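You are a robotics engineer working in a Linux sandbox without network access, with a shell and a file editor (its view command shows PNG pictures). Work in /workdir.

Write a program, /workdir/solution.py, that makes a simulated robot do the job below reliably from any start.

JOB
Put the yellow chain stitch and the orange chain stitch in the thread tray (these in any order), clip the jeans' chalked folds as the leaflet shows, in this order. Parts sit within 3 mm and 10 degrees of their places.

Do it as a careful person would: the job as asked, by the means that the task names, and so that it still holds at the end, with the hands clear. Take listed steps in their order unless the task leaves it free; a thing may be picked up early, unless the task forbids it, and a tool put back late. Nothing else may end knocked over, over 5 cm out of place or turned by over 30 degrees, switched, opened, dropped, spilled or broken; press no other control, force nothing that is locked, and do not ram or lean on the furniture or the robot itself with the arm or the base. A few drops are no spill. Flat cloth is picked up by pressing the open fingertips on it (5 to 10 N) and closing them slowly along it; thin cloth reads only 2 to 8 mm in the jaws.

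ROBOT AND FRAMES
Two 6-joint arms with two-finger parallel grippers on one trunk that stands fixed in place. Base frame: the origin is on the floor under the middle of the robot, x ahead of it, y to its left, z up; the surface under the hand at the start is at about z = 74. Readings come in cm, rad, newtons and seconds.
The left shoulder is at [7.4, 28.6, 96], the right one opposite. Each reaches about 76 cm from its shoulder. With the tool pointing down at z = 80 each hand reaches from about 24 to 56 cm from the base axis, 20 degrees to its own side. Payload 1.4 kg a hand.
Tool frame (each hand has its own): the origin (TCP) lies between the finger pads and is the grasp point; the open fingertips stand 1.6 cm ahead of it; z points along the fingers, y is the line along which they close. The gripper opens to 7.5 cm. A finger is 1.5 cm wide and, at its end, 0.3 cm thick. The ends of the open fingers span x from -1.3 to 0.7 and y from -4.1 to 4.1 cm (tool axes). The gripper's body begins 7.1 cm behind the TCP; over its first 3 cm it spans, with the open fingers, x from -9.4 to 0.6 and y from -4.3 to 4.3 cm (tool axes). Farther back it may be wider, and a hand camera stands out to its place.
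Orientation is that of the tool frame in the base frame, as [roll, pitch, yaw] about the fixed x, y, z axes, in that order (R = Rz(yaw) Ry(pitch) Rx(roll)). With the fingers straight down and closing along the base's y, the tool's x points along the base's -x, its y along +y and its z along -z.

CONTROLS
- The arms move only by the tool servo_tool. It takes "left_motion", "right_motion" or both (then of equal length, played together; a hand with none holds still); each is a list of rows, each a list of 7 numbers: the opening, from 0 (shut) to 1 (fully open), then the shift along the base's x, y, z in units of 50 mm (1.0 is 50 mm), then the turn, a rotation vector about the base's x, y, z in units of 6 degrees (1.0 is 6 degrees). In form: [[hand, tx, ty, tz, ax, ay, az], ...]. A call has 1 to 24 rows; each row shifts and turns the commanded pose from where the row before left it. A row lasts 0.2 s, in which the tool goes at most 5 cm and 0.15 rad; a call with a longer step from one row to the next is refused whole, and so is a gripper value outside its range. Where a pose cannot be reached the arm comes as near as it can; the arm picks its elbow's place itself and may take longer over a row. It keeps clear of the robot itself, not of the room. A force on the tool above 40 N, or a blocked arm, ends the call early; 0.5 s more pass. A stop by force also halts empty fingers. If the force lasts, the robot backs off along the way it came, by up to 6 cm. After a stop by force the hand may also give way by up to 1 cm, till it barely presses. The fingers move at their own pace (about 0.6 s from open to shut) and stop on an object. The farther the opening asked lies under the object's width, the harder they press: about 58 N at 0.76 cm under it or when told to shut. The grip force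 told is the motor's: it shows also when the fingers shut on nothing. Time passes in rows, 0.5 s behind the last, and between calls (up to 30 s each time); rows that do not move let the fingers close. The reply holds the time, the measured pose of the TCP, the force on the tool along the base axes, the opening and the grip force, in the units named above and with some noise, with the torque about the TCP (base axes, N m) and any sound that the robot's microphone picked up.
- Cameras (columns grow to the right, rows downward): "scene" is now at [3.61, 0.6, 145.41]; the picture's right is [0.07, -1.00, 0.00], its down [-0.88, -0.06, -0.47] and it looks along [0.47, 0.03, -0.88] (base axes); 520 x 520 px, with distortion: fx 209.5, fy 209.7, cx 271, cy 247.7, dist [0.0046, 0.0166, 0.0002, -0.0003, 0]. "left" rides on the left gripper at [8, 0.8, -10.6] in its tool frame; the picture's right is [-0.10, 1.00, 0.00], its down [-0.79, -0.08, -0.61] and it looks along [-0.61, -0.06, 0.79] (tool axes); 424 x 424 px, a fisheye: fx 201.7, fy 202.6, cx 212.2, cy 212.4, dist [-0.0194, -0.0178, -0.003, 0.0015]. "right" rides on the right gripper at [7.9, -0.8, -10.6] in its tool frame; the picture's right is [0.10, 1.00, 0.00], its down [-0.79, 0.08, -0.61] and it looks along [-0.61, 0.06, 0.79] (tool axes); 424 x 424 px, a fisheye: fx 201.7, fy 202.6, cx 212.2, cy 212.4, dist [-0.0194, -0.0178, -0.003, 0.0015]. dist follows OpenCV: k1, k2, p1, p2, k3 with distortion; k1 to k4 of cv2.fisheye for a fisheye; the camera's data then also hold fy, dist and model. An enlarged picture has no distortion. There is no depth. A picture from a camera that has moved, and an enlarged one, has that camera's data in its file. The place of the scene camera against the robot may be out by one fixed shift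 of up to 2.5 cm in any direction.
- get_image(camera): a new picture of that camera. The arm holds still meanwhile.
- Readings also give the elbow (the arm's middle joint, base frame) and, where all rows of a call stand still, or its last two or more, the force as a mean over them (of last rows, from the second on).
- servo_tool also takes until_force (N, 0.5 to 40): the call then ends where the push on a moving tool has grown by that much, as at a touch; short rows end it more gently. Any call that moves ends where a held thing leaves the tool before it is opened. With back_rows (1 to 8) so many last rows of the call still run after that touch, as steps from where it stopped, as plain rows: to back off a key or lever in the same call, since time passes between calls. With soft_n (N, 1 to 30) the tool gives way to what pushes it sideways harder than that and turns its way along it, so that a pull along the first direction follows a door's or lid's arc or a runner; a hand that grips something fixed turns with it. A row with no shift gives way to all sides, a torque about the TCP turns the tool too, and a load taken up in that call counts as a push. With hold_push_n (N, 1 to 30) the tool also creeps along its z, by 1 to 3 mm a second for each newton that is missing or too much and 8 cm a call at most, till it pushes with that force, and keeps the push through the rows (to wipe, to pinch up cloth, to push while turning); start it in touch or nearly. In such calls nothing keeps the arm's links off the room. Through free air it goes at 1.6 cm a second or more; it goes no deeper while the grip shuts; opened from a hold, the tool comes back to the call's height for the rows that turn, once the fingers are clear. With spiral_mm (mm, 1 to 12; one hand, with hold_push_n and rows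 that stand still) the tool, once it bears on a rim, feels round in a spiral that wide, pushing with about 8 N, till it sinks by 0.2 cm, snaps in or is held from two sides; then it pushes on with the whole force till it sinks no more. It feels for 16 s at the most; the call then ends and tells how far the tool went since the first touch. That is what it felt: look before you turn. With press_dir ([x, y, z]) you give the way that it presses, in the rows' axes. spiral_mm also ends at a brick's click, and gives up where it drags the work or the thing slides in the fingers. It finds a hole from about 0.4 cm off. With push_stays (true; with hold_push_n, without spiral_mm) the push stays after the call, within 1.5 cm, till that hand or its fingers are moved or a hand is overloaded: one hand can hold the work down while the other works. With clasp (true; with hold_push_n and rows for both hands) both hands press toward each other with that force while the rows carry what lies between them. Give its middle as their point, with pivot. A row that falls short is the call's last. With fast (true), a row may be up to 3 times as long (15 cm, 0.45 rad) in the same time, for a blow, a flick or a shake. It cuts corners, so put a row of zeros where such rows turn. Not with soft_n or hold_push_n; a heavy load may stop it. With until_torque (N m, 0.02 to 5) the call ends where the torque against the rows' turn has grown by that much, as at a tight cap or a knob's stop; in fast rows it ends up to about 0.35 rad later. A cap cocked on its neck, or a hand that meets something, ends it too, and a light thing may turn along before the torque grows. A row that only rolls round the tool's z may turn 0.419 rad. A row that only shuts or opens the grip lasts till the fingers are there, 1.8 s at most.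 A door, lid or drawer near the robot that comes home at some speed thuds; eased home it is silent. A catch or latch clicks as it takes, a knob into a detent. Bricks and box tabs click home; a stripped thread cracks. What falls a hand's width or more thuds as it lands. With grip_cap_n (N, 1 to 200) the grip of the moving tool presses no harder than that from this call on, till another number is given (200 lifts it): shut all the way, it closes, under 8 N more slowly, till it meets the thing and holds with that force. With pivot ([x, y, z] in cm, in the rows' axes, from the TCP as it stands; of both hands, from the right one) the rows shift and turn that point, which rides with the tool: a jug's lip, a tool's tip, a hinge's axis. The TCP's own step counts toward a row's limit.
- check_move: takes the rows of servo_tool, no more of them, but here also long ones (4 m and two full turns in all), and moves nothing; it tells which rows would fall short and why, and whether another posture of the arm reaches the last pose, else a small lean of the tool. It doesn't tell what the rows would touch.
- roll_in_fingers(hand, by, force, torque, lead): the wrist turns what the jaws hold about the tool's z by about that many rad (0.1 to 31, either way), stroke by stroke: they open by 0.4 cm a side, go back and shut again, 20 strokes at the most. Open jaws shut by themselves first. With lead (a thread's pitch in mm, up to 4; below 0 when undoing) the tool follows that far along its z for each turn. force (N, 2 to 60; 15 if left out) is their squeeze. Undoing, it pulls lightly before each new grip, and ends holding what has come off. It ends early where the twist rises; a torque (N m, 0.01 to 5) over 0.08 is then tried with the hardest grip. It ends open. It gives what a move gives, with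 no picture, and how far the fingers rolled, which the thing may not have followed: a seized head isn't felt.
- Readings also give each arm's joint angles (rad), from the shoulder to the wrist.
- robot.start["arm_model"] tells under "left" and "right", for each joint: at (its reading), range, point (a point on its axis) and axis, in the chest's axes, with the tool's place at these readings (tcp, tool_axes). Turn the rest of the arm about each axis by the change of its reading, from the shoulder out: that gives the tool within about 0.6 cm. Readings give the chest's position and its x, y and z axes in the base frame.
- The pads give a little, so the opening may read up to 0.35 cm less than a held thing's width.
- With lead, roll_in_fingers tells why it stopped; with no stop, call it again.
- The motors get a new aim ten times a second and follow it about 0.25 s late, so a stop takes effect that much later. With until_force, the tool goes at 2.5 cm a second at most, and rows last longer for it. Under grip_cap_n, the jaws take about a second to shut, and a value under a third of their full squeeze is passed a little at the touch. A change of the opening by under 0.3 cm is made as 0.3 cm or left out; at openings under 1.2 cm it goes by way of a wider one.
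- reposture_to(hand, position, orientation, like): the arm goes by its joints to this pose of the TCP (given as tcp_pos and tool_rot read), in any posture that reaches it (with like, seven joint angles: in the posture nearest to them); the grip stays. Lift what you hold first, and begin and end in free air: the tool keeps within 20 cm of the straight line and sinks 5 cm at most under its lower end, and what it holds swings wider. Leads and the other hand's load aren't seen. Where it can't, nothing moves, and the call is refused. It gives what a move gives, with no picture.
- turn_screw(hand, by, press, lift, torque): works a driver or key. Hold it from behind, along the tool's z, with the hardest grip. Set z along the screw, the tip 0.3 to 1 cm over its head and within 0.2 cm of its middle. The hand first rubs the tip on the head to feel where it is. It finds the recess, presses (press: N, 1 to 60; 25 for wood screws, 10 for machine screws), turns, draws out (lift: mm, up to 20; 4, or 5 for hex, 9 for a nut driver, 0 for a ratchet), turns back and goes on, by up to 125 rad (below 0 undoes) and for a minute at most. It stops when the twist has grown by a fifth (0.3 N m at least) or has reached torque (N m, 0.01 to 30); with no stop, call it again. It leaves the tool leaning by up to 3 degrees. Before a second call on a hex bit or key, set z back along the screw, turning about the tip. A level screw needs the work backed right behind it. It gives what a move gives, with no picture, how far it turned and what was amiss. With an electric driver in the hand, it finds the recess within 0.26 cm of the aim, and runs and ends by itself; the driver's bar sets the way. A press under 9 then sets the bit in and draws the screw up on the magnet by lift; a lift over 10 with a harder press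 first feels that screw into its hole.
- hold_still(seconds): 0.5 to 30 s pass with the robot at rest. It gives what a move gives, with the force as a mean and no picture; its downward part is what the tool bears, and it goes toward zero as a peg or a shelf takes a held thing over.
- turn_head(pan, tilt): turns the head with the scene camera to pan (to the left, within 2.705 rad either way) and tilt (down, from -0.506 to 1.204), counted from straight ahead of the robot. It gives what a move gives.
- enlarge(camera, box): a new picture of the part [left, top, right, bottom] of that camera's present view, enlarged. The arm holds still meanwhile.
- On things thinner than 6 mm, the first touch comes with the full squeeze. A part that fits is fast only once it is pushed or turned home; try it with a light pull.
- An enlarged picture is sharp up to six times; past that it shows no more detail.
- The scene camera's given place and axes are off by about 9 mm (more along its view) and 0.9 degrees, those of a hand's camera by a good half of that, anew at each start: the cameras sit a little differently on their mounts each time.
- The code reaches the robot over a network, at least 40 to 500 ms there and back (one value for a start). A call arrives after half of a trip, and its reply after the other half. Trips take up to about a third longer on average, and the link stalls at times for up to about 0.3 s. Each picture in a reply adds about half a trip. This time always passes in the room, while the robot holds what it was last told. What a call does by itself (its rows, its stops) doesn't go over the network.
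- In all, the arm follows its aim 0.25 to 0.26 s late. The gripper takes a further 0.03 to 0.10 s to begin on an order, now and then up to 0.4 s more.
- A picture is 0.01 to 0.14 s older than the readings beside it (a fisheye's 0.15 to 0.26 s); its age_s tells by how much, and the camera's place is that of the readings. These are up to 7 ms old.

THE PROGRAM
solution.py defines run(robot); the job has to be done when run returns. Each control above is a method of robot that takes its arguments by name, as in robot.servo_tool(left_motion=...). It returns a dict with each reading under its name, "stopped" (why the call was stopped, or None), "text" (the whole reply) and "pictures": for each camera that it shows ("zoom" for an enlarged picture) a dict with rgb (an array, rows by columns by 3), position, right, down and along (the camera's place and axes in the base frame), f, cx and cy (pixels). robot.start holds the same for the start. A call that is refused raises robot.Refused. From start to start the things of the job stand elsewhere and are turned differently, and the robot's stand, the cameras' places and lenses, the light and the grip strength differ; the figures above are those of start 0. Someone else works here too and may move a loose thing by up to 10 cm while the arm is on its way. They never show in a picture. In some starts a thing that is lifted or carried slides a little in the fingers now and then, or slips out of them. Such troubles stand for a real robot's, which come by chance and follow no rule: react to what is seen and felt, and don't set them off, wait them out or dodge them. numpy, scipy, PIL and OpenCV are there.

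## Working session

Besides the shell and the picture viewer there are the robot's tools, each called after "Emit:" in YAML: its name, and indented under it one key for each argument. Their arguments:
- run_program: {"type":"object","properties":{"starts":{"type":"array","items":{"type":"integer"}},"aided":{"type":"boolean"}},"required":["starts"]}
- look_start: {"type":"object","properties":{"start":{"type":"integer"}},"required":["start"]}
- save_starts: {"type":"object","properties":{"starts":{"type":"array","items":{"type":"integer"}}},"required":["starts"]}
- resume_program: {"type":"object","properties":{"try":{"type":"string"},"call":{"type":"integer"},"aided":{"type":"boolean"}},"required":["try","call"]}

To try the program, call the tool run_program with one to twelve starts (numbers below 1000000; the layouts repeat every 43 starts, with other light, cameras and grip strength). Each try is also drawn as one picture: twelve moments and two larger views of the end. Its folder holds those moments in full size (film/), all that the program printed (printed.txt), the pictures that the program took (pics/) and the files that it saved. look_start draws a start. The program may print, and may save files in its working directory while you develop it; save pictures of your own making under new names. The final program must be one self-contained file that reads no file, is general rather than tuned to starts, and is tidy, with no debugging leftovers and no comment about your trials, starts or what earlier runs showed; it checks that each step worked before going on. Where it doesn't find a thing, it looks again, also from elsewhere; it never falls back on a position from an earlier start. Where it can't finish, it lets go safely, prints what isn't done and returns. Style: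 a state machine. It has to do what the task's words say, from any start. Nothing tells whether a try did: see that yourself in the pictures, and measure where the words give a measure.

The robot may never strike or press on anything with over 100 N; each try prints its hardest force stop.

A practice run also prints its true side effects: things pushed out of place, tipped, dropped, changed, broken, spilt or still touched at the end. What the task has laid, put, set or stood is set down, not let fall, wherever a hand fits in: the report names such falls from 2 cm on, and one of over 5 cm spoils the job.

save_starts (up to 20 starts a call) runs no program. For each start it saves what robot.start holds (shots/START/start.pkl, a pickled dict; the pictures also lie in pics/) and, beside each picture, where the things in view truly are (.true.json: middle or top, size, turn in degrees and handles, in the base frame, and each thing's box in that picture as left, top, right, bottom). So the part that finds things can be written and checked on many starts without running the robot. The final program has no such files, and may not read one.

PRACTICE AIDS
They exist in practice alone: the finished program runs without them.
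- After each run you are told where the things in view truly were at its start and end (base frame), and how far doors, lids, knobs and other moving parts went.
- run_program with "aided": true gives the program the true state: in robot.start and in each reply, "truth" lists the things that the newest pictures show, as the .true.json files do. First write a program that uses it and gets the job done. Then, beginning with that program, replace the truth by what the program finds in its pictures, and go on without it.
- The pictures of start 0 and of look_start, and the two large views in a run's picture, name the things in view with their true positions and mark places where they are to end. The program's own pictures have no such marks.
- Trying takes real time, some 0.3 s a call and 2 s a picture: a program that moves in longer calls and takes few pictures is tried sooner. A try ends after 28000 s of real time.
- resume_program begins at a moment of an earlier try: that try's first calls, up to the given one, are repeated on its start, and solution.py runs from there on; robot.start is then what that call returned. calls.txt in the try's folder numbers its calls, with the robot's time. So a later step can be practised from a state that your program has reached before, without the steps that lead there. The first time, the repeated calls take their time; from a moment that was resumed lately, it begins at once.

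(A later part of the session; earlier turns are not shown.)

View /workdir/m1.png

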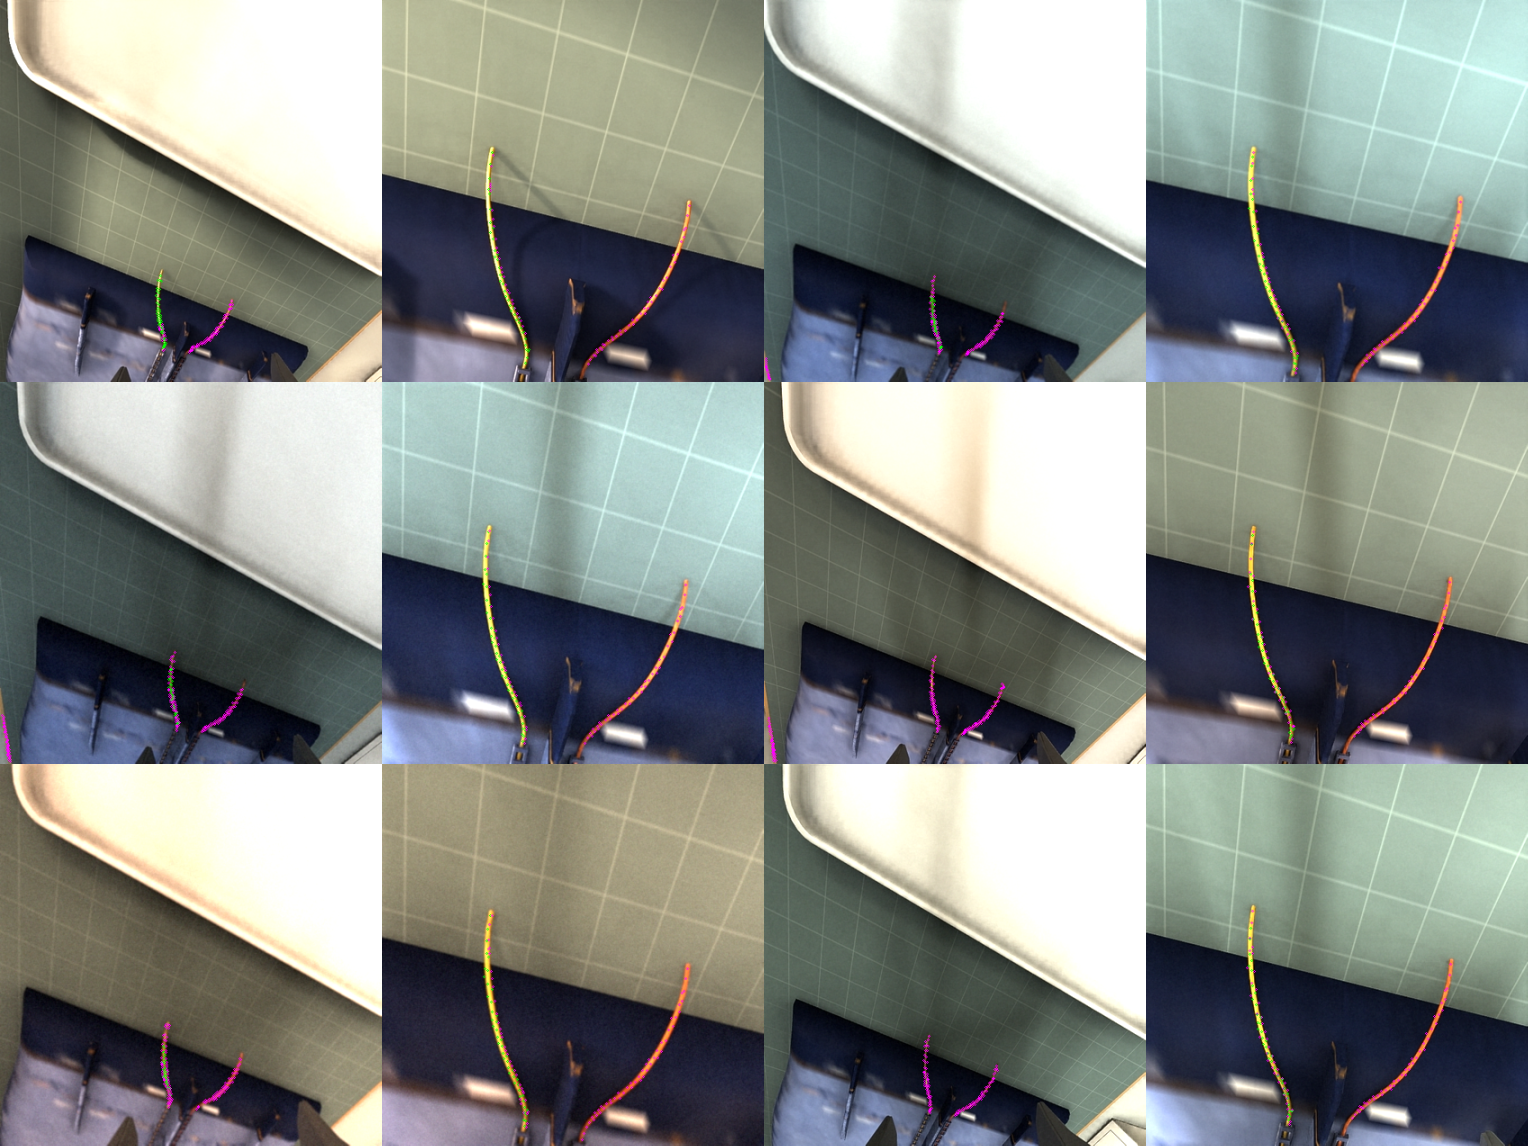

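```bash
cd /workdir; ls -la . src runs; wc -l src/*.py; cat src/a_geometry.py src/b_view.py
```

```text
.:
total 8064
drwxr-xr-x  7 agent agent    4096 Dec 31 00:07 .
drwxr-xr-x 22 root  root     4096 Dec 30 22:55 ..
-rw-r--r--  1 agent agent   26006 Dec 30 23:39 all.pkl
-rw-r--r--  1 agent agent    1457 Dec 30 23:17 am.py
-rw-r--r--  1 agent agent   84658 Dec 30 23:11 ba0.pkl
-rw-r--r--  1 agent agent    1843 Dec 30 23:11 ba0.py
-rw-r--r--  1 agent agent     267 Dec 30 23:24 body.py
-rw-r--r--  1 agent agent    2600 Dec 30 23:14 cal0.py
-rw-r--r--  1 agent agent     659 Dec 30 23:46 dv.py
-rw-r--r--  1 agent agent    4149 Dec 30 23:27 fit0.py
-rw-r--r--  1 agent agent    1922 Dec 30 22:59 kin.py
-rw-r--r--  1 agent agent    3009 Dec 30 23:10 lib0.py
-rw-r--r--  1 agent agent    3412 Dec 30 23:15 lib1.py
-rw-r--r--  1 agent agent 2345015 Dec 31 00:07 m1.png
-rw-r--r--  1 agent agent  918188 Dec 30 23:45 m2.png
-rw-r--r--  1 agent agent 1316458 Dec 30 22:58 m_l.png
-rw-r--r--  1 agent agent 1029089 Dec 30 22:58 m_r.png
-rw-r--r--  1 agent agent 2115721 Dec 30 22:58 m_scene.png
-rw-r--r--  1 agent agent     812 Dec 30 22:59 mont.py
-rw-r--r--  1 agent agent    1895 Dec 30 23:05 off.py
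-rw-r--r--  1 agent agent    1282 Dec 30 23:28 ov.py
drwxr-xr-x  2 agent agent    4096 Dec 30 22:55 pics
-rw-r--r--  1 agent agent     876 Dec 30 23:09 resid.py
drwxr-xr-x 19 agent agent    4096 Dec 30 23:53 runs
-rw-r--r--  1 agent agent   50562 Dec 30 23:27 runs_004_start0.pkl
-rw-r--r--  1 agent agent   50562 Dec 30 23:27 runs_004_start0_b.pkl
-rw-r--r--  1 agent agent   51007 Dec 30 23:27 runs_004_start3.pkl
-rw-r--r--  1 agent agent   51007 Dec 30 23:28 runs_004_start3_b.pkl
drwxr-xr-x 14 agent agent    4096 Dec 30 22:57 shots
-rw-r--r--  1 agent agent   38775 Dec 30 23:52 solution.py
drwxr-xr-x  2 agent agent    4096 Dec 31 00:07 src
drwxr-xr-x  3 agent agent    4096 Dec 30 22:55 start0
-rw-r--r--  1 agent agent    1841 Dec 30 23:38 t1.py
-rw-r--r--  1 agent agent    1513 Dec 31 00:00 t10.py
-rw-r--r--  1 agent agent     734 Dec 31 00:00 t11.py
-rw-r--r--  1 agent agent     568 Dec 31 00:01 t12.py
-rw-r--r--  1 agent agent     686 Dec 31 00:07 t13.py
-rw-r--r--  1 agent agent    1508 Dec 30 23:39 t2.py
-rw-r--r--  1 agent agent    1215 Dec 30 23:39 t3.py
-rw-r--r--  1 agent agent     485 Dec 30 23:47 t4.py
-rw-r--r--  1 agent agent     237 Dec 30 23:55 t5.py
-rw-r--r--  1 agent agent     978 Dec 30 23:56 t6.py
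-rw-r--r--  1 agent agent     589 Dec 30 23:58 t7.py
-rw-r--r--  1 agent agent     865 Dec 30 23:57 t8.py
-rw-r--r--  1 agent agent    1554 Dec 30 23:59 t9.py
-rw-r--r--  1 agent agent     581 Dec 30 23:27 th0.pkl
-rw-r--r--  1 agent agent     461 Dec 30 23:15 th0.txt
-rw-r--r--  1 agent agent     581 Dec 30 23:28 th3.pkl

runs:
total 76
drwxr-xr-x 19 agent agent 4096 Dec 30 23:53 .
drwxr-xr-x  7 agent agent 4096 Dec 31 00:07 ..
drwxr-xr-x  4 agent agent 4096 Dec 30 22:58 002_start0
drwxr-xr-x  4 agent agent 4096 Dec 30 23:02 003_start0
drwxr-xr-x  4 agent agent 4096 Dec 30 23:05 004_start0
drwxr-xr-x  4 agent agent 4096 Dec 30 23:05 004_start3
drwxr-xr-x  4 agent agent 4096 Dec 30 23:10 005_start0
drwxr-xr-x  4 agent agent 4096 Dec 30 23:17 006_start0
drwxr-xr-x  4 agent agent 4096 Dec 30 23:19 007_start0
drwxr-xr-x  4 agent agent 4096 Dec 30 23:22 008_start0
drwxr-xr-x  4 agent agent 4096 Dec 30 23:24 009_start0
drwxr-xr-x  4 agent agent 4096 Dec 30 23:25 010_start0
drwxr-xr-x  4 agent agent 4096 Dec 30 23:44 011_start6
drwxr-xr-x  4 agent agent 4096 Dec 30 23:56 014_start1
drwxr-xr-x  4 agent agent 4096 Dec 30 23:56 015_start10
drwxr-xr-x  4 agent agent 4096 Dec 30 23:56 015_start2
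drwxr-xr-x  4 agent agent 4096 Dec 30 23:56 015_start43
drwxr-xr-x  4 agent agent 4096 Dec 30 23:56 015_start5
drwxr-xr-x  4 agent agent 4096 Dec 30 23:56 015_start8

src:
total 76
drwxr-xr-x 2 agent agent  4096 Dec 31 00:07 .
drwxr-xr-x 7 agent agent  4096 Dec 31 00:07 ..
-rw-r--r-- 1 agent agent  5151 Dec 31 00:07 a_geometry.py
-rw-r--r-- 1 agent agent 14343 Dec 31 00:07 b_view.py
-rw-r--r-- 1 agent agent 12240 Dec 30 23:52 c_arm.py
-rw-r--r-- 1 agent agent  3716 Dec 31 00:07 d_terrain.py
-rw-r--r-- 1 agent agent  5591 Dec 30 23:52 dev_survey.py
-rw-r--r-- 1 agent agent  7702 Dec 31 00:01 e_clips.py
-rw-r--r-- 1 agent agent  2446 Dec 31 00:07 f_threads.py
-rw-r--r-- 1 agent agent  7434 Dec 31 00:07 g_plan.py
  127 src/a_geometry.py
  263 src/b_view.py
  235 src/c_arm.py
   69 src/d_terrain.py
   83 src/dev_survey.py
  141 src/e_clips.py
   42 src/f_threads.py
  128 src/g_plan.py
 1088 total
"""Pull two chain stitches out of a pair of jeans, lay them in the tray, then clip the chalked folds.

Lengths are in cm. Poses are 4x4 matrices in the board frame: x and y count from the middle of
the board (+y towards the tray), z from the floor. The board's printed grid and the jeans' marks
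locate every picture, and these located pictures calibrate the arms as the job goes on.
"""
import itertools
from collections import namedtuple

import cv2
import numpy as np
from scipy.ndimage import gaussian_filter1d, maximum_filter1d, minimum_filter1d
from scipy.optimize import least_squares
from scipy.sparse.csgraph import connected_components
from scipy.spatial.distance import cdist
from scipy.spatial.transform import Rotation

# ---------------------------------------------------------------- shapes of the things

TABLE_Z, MAT_Z, JEANS_Z = 74.0, 74.9, 77.7
MAT_HALF = (16.5, 36.5)
GRID_PITCH = (1.946, 1.974)
RACKS = ((12.0, -25.0), (9.0, -32.0))             # half length along x, y
RACK_TOP = 76.1
TRAY_Y, TRAY_HALF, TRAY_FLOOR, TRAY_RIM = 30.0, (13.1, 6.0), 75.3, 77.1
JEANS_HALF_OUTLINE = ((0, -9.3), (2.5, -18), (15, -18), (15.3, -4), (15, 3), (13.5, 11), (13.4, 15))
JEANS_OUTLINE = JEANS_HALF_OUTLINE + tuple((-x, y) for x, y in JEANS_HALF_OUTLINE[:0:-1])
FOLDS = ((0.0, -8.0, 14.3, 79.6), (7.8, 4.0, 14.3, 78.9), (-7.8, 4.0, 14.3, 78.9))   # x, y from, y to, top
SEAM_X, SEAM_ENDS = 1.1, (-8.3, 10.65)
THREADS = {'yellow': (0.0, 0.27), 'orange': (0.27, 0.75)}      # range of hue, from yellow (0) to red (1)
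THREAD_LENGTH, THREAD_OPENING = 26.0, 2.2
CLIP_SIZE = {'red': np.array([1.5, 1.1, 4.6]), 'green': np.array([1.3, 1.1, 3.6])}   # along slot, across, up
JAW_LENGTH = {'red': 2.1, 'green': 1.5}
MARKS = {'red': [(0.0, 12.0 - 4.21 * k) for k in range(5)],
         'green': [(x, y) for x in (7.8, -7.8) for y in (12.2, 7.3)]}

FINGER_PROFILE = ((1.6, 0.25), (-0.4, 0.65), (-2.4, 1.4), (-5.4, 2.9), (-7.1, 2.9))   # tool z, thickness
FINGER_FRONT = 0.65                               # tool x of the fingers' edge that faces the camera
FINGERTIPS = [(FINGER_FRONT, 0, FINGER_PROFILE[0][0])]
FULL_OPENING = 7.5
UP = np.array([0.0, 0.0, 1.0])
RANDOM = np.random.default_rng(0)


# ---------------------------------------------------------------- poses

def turn(vector):
    """Rotation matrices for rotation vectors of any batch shape."""
    vector = np.asarray(vector, float)
    return Rotation.from_rotvec(vector.reshape(-1, 3).copy()).as_matrix().reshape(vector.shape + (3,))


def rigid(rotation=np.eye(3), position=(0, 0, 0)):
    position = np.asarray(position, float)
    pose = np.zeros(np.broadcast_shapes(rotation.shape[:-2], position.shape[:-1]) + (4, 4))
    pose[..., :3, :3], pose[..., :3, 3], pose[..., 3, 3] = rotation, position, 1
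    return pose


def planar(place):
    """Poses for places (x, y, yaw)."""
    place = np.asarray(place, float)
    return rigid(turn(place * UP), place * (1, 1, 0))


def inverse(pose):
    return np.linalg.inv(pose)


def apply(pose, points):
    """Points (n, 3) carried by poses (..., 4, 4)."""
    return np.asarray(points, float) @ pose[..., :3, :3].swapaxes(-1, -2) + pose[..., None, :3, 3]


def nudge(pose, step):
    """The pose shifted by step[:3] and turned about its own origin by step[3:]."""
    step = np.asarray(step, float)
    return rigid(turn(step[..., 3:]) @ pose[..., :3, :3], pose[..., :3, 3] + step[..., :3])


def gap(goal, pose):
    """The step that nudges pose onto goal."""
    rotation = goal[..., :3, :3] @ pose[..., :3, :3].swapaxes(-1, -2)
    vector = Rotation.from_matrix(rotation.reshape(-1, 3, 3)).as_rotvec().reshape(rotation.shape[:-1])
    return np.concatenate([goal[..., :3, 3] - pose[..., :3, 3], vector], -1)


def raised(pose, height):
    return rigid(position=np.multiply.outer(height, UP)) @ pose


def pointing(heading, tilt):
    """Tool rotation whose fingers lean from straight down by tilt towards heading (degrees)."""
    return (turn(np.multiply.outer(np.radians(heading), UP))
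            @ turn(np.multiply.outer(np.radians(tilt), (0, -1, 0))) @ np.diag([-1.0, 1, -1]))


def dot(a, b):
    return (a * b).sum(-1)


def length(vector):
    return np.linalg.norm(vector, axis=-1)


def lattice(*axes):
    return np.stack(np.meshgrid(*axes, indexing='ij'), -1).reshape(-1, len(axes)).astype(float)


def corners(half):
    return lattice(*[(-h, h) for h in half])


def hand_parts(opening):
    """Point clouds (tool frame) of the hand's convex parts that the hand's camera can see."""
    depths, thickness = np.array(FINGER_PROFILE[::-1]).T
    parts = []
    for side in (-1, 1):
        for levels in ((1.6, 1.0, 0.3, -0.4), (-0.4, -1.4, -2.4), (-2.4, -3.9, -5.4, -7.1)):
            parts.append(np.array([
                (x, side * (opening / 2 + y), z) for z in levels
                for x in np.linspace(FINGER_FRONT, z - 1.85, 2 + int((1.6 - z) * 0.7))
                for y in (0, np.interp(z, depths, thickness))]))
    parts.append(lattice(np.linspace(-9.4, 0.6, 6), np.linspace(-4.5, 4.5, 7), (-7.1, -10.1)))
    parts.append(lattice((-8.5, -4.4, -0.3), (-4, 0, 4), (-10.1, -15, -20, -25)))
    return parts


# ---------------------------------------------------------------- pictures and where they were taken

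class View:
    """A picture with its lens and the camera's pose."""

    def __init__(self, picture, pose):
        self.picture, self.pose = picture, pose
        self.rgb = picture['rgb'].astype(np.float32)
        self.log = np.log(cv2.GaussianBlur(self.rgb, (0, 0), 0.7) + 10)
        self.fisheye = picture.get('model') == 'fisheye'
        self.centre = np.array([picture['cx'], picture['cy']]) - 0.5
        self.clear = np.ones(self.rgb.shape[:2], np.float32)        # 1 where the picture shows the room
        if self.fisheye:
            self.clear[length(np.indices(self.clear.shape).T - self.centre) > len(self.clear) / 2 - 6] = 0

    def project(self, points, pose=None):
        x, y, z = np.moveaxis(apply(inverse(self.pose if pose is None else pose), points), -1, 0)
        lens = self.picture
        if self.fisheye:
            radius = np.hypot(x, y) + 1e-9
            angle = np.arctan2(radius, z)
            bend = np.polyval([*lens['dist'][::-1], 1], np.minimum(angle, 1.2) ** 2)
            scale = angle * bend / radius
        else:
            scale = 1 / np.maximum(z, 0.1)
        return np.stack([lens['f'] * x * scale, lens.get('fy', lens['f']) * y * scale], -1) + self.centre

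    def pixels_per_cm(self, point):
        offset = apply(inverse(self.pose), [point])[0]
        return self.picture['f'] / (length(offset) if self.fisheye else max(offset[2], 1))

    def hit(self, pixels, terrain, heights):
        """Where the rays through pixels of an enlarged picture meet a height map."""
        rays = np.c_[pixels - self.centre, np.full(len(pixels), self.picture['f'])] @ self.pose[:3, :3].T
        levels = np.arange(80, TABLE_Z - 0.1, -0.08)
        path = self.pose[:3, 3] + rays[:, None] * ((levels - self.pose[2, 3]) / np.minimum(rays[:, 2:], -1))[..., None]
        return path[np.arange(len(path)), (levels <= terrain.height(heights, path) + 0.1).argmax(1)]

    def paint(self, image, points, value, pose=None):
        """Fill the outline of a convex body."""
        pixels = np.clip(self.project(points, pose), -2000, 2000)
        cv2.fillConvexPoly(image, cv2.convexHull(np.round(pixels * 8).astype(np.int32)), value, shift=3)

    def footprint(self, points):
        """An image that is 1 within the outline of those points that lie ahead of the camera."""
        image, ahead = np.zeros_like(self.clear), apply(inverse(self.pose), points)[:, 2] > 1
        if ahead.any():
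            self.paint(image, points[ahead], 1)
        return image

    def hide_hand(self, opening, eye):
        for part in hand_parts(opening):
            self.paint(self.clear, part, 0, eye)
        self.clear = cv2.erode(self.clear, np.ones((5, 5)), borderValue=0)

    def shows(self, points, pose=None):
        return sample(self.clear, self.project(points, pose)) > 0.99


def sample(image, pixels):
    """Image values at pixels (..., 2); zero outside the image."""
    count = pixels.size // 2
    flat = np.zeros((count // 1024 + 1, 1024, 2), np.float32)
    flat.reshape(-1, 2)[:count] = np.clip(pixels, -1e4, 1e4).reshape(-1, 2)
    values = cv2.remap(image, flat, None, cv2.INTER_LINEAR).reshape((-1,) + image.shape[2:])
    return values[:count].reshape(pixels.shape[:-1] + image.shape[2:])


def reported_pose(picture):
    axes = np.array([picture['right'], picture['down'], picture['along']], float).T
    return rigid(Rotation.from_matrix(axes).as_matrix(), picture['position'])


def along(segments, z, spacing):
    """Points on level segments, and the normals to their right."""
    points, normals = [], []
    for a, b in np.array(segments, float):
        count = max(1, round(length(b - a) / spacing))
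        points += [(*(a + (b - a) * (k + 0.5) / count), z) for k in range(count)]
        normals += [np.array([b[1] - a[1], a[0] - b[0], 0]) / length(b - a)] * count
    return np.array(points), np.array(normals)


def ring(polygon):
    return list(zip(polygon, polygon[1:] + polygon[:1]))


def rectangle(half_x, half_y, x=0.0, y=0.0):
    return [(x + half_x, y - half_y), (x + half_x, y + half_y), (x - half_x, y + half_y), (x - half_x, y - half_y)]


BRIGHT, RED, BLUE = np.full(3, 1 / 3), np.array([1.0, 0, 0]), np.array([-0.5, -0.5, 1])

# Outlines for a rough search, each in its thing's frame: points, normals, the colour that grows along them.
OUTLINES = {'board': (*along(ring(rectangle(*MAT_HALF)), MAT_Z, 2.5), BRIGHT * 2),
            'jeans': (*along(ring(JEANS_OUTLINE), MAT_Z + 1.4, 2.5), BLUE * -6),
            'tray': (*along(ring(rectangle(*TRAY_HALF)), TRAY_RIM - 1, 2.5), BRIGHT * -2)}

# Lines for the exact fit: a step grows along the normal, a ridge is a bright line; width in cm.
Lines = namedtuple('Lines', 'points normals colour is_ridge width contrast on_jeans')
RIM_SIDES, RIM_ENDS = (Lines(*along(ring(rectangle(*MAT_HALF))[k::2], MAT_Z, 0.5), RED, False, 0.03, 0.04, False)
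                       for k in (0, 1))
GRID = Lines(*along([((k * GRID_PITCH[0], -35.5), (k * GRID_PITCH[0], 35.5)) for k in range(-8, 9)]
                    + [((-15.5, k * GRID_PITCH[1]), (15.5, k * GRID_PITCH[1])) for k in range(-18, 19)], MAT_Z, 0.5),
             BRIGHT, True, 0.05, 0.008, False)
WAISTBAND = Lines(*along([((a, 11.22), (b, 11.22)) for a, b in ((-12, -9), (-6.8, -2), (2, 6.8), (9, 12))],
                         JEANS_Z - 0.05, 0.15), BRIGHT, False, 0.2, 0.04, True)
CHALK = Lines(*along([((a, y), (a + 1.2, y)) for a in (-3, 1.8) for y in (12.0, 3.47, -0.53)], JEANS_Z - 0.05, 0.1),
              BRIGHT, True, 0.35, 0.03, True)
SEAMS = Lines(*along([((1.37, -8), (1.37, 10.4)), ((-1.37, 10.4), (-1.37, -8))], JEANS_Z, 0.25),
              BRIGHT, False, 0.1, 0.02, True)
LINES = (GRID, RIM_SIDES, RIM_ENDS, WAISTBAND, CHALK, SEAMS)


def search(score, spread, batch=400):
    """Cross-entropy search for the best scoring parameters, which lie about spread from zero."""
    mean, covariance = np.zeros(len(spread)), np.diag(np.square(spread))
    for count in [3 * batch] + [batch] * (3 + int(1.4 * len(spread))):
        trials = RANDOM.multivariate_normal(mean, covariance, count)
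        best = trials[np.argsort(score(trials) - length(trials / spread) ** 2)[-6 - batch // 16:]]
        mean, covariance = best.mean(0), 0.3 * covariance + np.cov(best.T)
    return mean


def search_outlines(view, frames, poses_for, spread):
    """Search for the parameters whose camera pose best fits the things' outlines.

    frames gives each thing's pose by name. Returns the parameters, and the mean contrast across the
    outlines that are in sight (1 at best).
    """
    def contrast(poses):
        total, seen = 0, 0
        for name, frame in frames.items():
            points, normals, _ = OUTLINES[name]
            for reach in (0.7, 1.5, 3.0):
                inner, outer = (sample(images[name], view.project(apply(frame, points + normals * d), poses))
                                for d in (-reach, reach))
                valid = inner[..., 1] * outer[..., 1] > 0.99
                total = total + (np.tanh(outer[..., 0] - inner[..., 0]) * valid).sum(-1)
                seen = seen + valid.sum(-1)
        return total, seen

    images = {name: np.dstack([view.log @ OUTLINES[name][2], view.clear]).astype(np.float32) for name in frames}
    mean = search(lambda trials: contrast(poses_for(trials))[0], spread)
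    total, seen = contrast(poses_for(mean))
    return mean, total / max(seen, 60)


def unobstructed(view, lines, frames):
    """Which points of the lines the camera should see."""
    points = apply(frames['jeans'], lines.points) if lines.on_jeans else lines.points
    visible, camera = view.shows(points), view.pose[:3, 3]
    if lines is SEAMS:
        visible &= dot(camera - points, lines.normals) > -0.1 * (camera[2] - JEANS_Z)
    if not lines.on_jeans:
        for share in (0.1, 0.6):
            ray = points + (camera - points) * share * (JEANS_Z - MAT_Z) / (camera[2] - MAT_Z)
            visible &= (np.abs(apply(inverse(frames['jeans']), ray)[:, :2] - (0, -1.5)) > (15.3, 16.6)).any(1)
            visible &= (np.abs(apply(inverse(frames['tray']), ray)[:, :2]) > TRAY_HALF).any(1)
    return visible


Sighting = namedtuple('Sighting', 'view lines points pixels normals scale weights sought')


def find_lines(view, lines, frames, reach):
    """Look across each visible line point, reach cm to both sides, for the line itself."""
    visible = unobstructed(view, lines, frames)
    frame = frames['jeans' if lines.on_jeans else 'board']
    own, normals = lines.points[visible], lines.normals[visible]
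    pixels = view.project(apply(frame, own))
    tangent = view.project(apply(frame, own + 0.01 * np.cross(UP, normals))) - pixels
    tangent /= length(tangent)[:, None] + 1e-12
    across = tangent[:, ::-1] * (-1, 1)
    scale = dot(view.project(apply(frame, own + 0.01 * normals)) - pixels, across) * 100
    across *= (np.sign(scale) * np.maximum(0.5, np.abs(scale) * lines.width / 3))[:, None]
    scale = np.abs(scale)
    samples = np.maximum(3, reach * scale / length(across))
    offsets = np.arange(-int(samples.max(initial=3)) - 8, int(samples.max(initial=3)) + 9)
    tracks = pixels[:, None] + offsets[:, None] * across[:, None]
    colours = sum(sample(view.rgb, tracks + k * tangent[:, None]) for k in (-2, -1, 0, 1, 2)) / 5 + 8
    profile = np.log(colours @ lines.colour)
    if lines.is_ridge:
        response = gaussian_filter1d(profile, 1.5, 1) - gaussian_filter1d(profile, 5, 1)
    else:
        response = gaussian_filter1d(profile, 2, 1, order=1)
    usable = minimum_filter1d(sample(view.clear, tracks), 9, 1) > 0.99
    if lines is GRID and len(own):
        tint = colours / colours.mean(2, keepdims=True)
        usable &= maximum_filter1d(length(tint - np.median(tint[:, len(offsets) // 2], 0)), 13, 1) < 0.2
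        usable &= maximum_filter1d(profile, 17, 1) - minimum_filter1d(profile, 17, 1) < 0.5
    peak = (response * (usable & (np.abs(offsets) <= samples[:, None])))[:, 1:-1].argmax(1) + 1
    rows = np.arange(len(own))
    before, top, after = (response[rows, peak + k] for k in (-1, 0, 1))
    found = (top > lines.contrast) & (top >= before) & (top >= after) & usable[rows, peak] & (peak > 1)
    sought = (scale > (1.5 / lines.width if lines.on_jeans else 2)) & usable[:, len(offsets) // 2]
    found &= sought
    shift = offsets[peak] + 0.5 * (before - after) / np.minimum(before - 2 * top + after, -1e-9)
    return Sighting(view, lines, own[found], (pixels + shift[:, None] * across)[found],
                    (across / dot(across, across)[:, None])[found], (scale / length(across))[found],
                    np.minimum(top / (3 * lines.contrast), 1)[found], sought.sum())


Fix = namedtuple('Fix', 'pose jeans information good')


def fit_lines(views, prior, frames, jeans_spread):
    """Refine the common camera pose of the views, and the jeans' place, on the lines they show.

    prior and jeans_spread are the standard deviations of the present pose and of the jeans' x, y and yaw.
    The fix is good if a fair share of each kind of line then lies where it belongs.
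    """
    def sight(reach):
        present = dict(frames, jeans=frames['jeans'] @ planar(step[6:]))
        return [find_lines(view, lines, present, reach) for view in views for lines in LINES]

    def misfit(sighting, step):
        points = apply(frames['jeans'] @ planar(step[6:]), sighting.points) if sighting.lines.on_jeans else sighting.points
        return dot(sighting.view.project(points, nudge(start, step[:6])) - sighting.pixels, sighting.normals)

    start, step = views[0].pose, np.zeros(9)
    stiffness = np.diag(np.r_[prior, jeans_spread] ** -2.0)
    for reach, tolerance in ((0.9, 0.3), (0.9, 0.15), (0.6, 0.06), (0.15, 0.0)):
        sightings = sight(reach)
        weights = np.concatenate([s.weights for s in sightings]) / 8
        noise = np.maximum(1.2, tolerance * np.concatenate([s.scale for s in sightings]))
        errors, *nearby = (np.concatenate([misfit(s, step + e) for s in sightings]) for e in 1e-4 * np.eye(10, 9, -1))
        slopes = (np.array(nearby) - errors).T * 1e4
        for _ in range(8):
            weighted = slopes.T * weights / (noise * (1 + (errors / noise) ** 2)) ** 2
            information = weighted @ slopes
            change = -np.linalg.solve(information + stiffness, weighted @ errors + stiffness @ step)
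            step, errors = step + change, errors + slopes @ change
        for view in views:
            view.pose = nudge(start, step[:6])

    tally = np.array([((np.abs(misfit(s, step)) < np.maximum(2, 0.08 * s.scale)).sum(),
                       len(s.points) if s.lines is GRID else s.sought) for s in sight(0.9)])
    hits, sought = tally.reshape(len(views), -1, 2).sum(0).T
    good = hits.sum() > 60 and hits[0] >= 0.45 * sought[0] - 10 and (hits >= 0.35 * sought - 8).all()
    camera_only = information[:6, :6] - information[:6, 6:] @ np.linalg.solve(
        (information + stiffness)[6:, 6:], information[6:, :6])
    return Fix(views[0].pose, frames['jeans'] @ planar(step[6:]), camera_only, good)


def find_fingertips(views, eye, opening):
    """The middle between the open fingertips in the camera's frame, from pictures with varied backgrounds."""
    def contrast(shifts):
        total = 0
        for view in views:
            pixels, ahead = (view.project(outline + d, rigid(position=shifts) @ eye) for d in (0, 0.01 * tangents))
            across = (ahead - pixels)[..., ::-1] * (-1, 1) / length(ahead - pixels)[..., None]
            for reach in (1, 3, 9):
                step = sample(view.log, pixels + reach * across) - sample(view.log, pixels - reach * across)
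                total = total + np.tanh(1.5 * length(step)).sum(-1)
        return total

    edge = np.array([(FINGER_FRONT, 0.6, -0.4), (FINGER_FRONT, 0.23, 1.6), (FINGER_FRONT, 0, 1.6),
                     (-0.3, 0, 1.6), (-2.3, 0, -0.4)]) + (0, opening / 2, 0)
    outline = np.vstack([np.linspace(a, b, 12)[1:-1] * (1, side, 1) for side in (-1, 1) for a, b in zip(edge, edge[1:])])
    tangents = np.repeat([(b - a) * (1, side, 1) for side in (-1, 1) for a, b in zip(edge, edge[1:])], 10, 0)
    return apply(inverse(rigid(position=search(contrast, np.full(3, 0.8))) @ eye), FINGERTIPS)[0]
```

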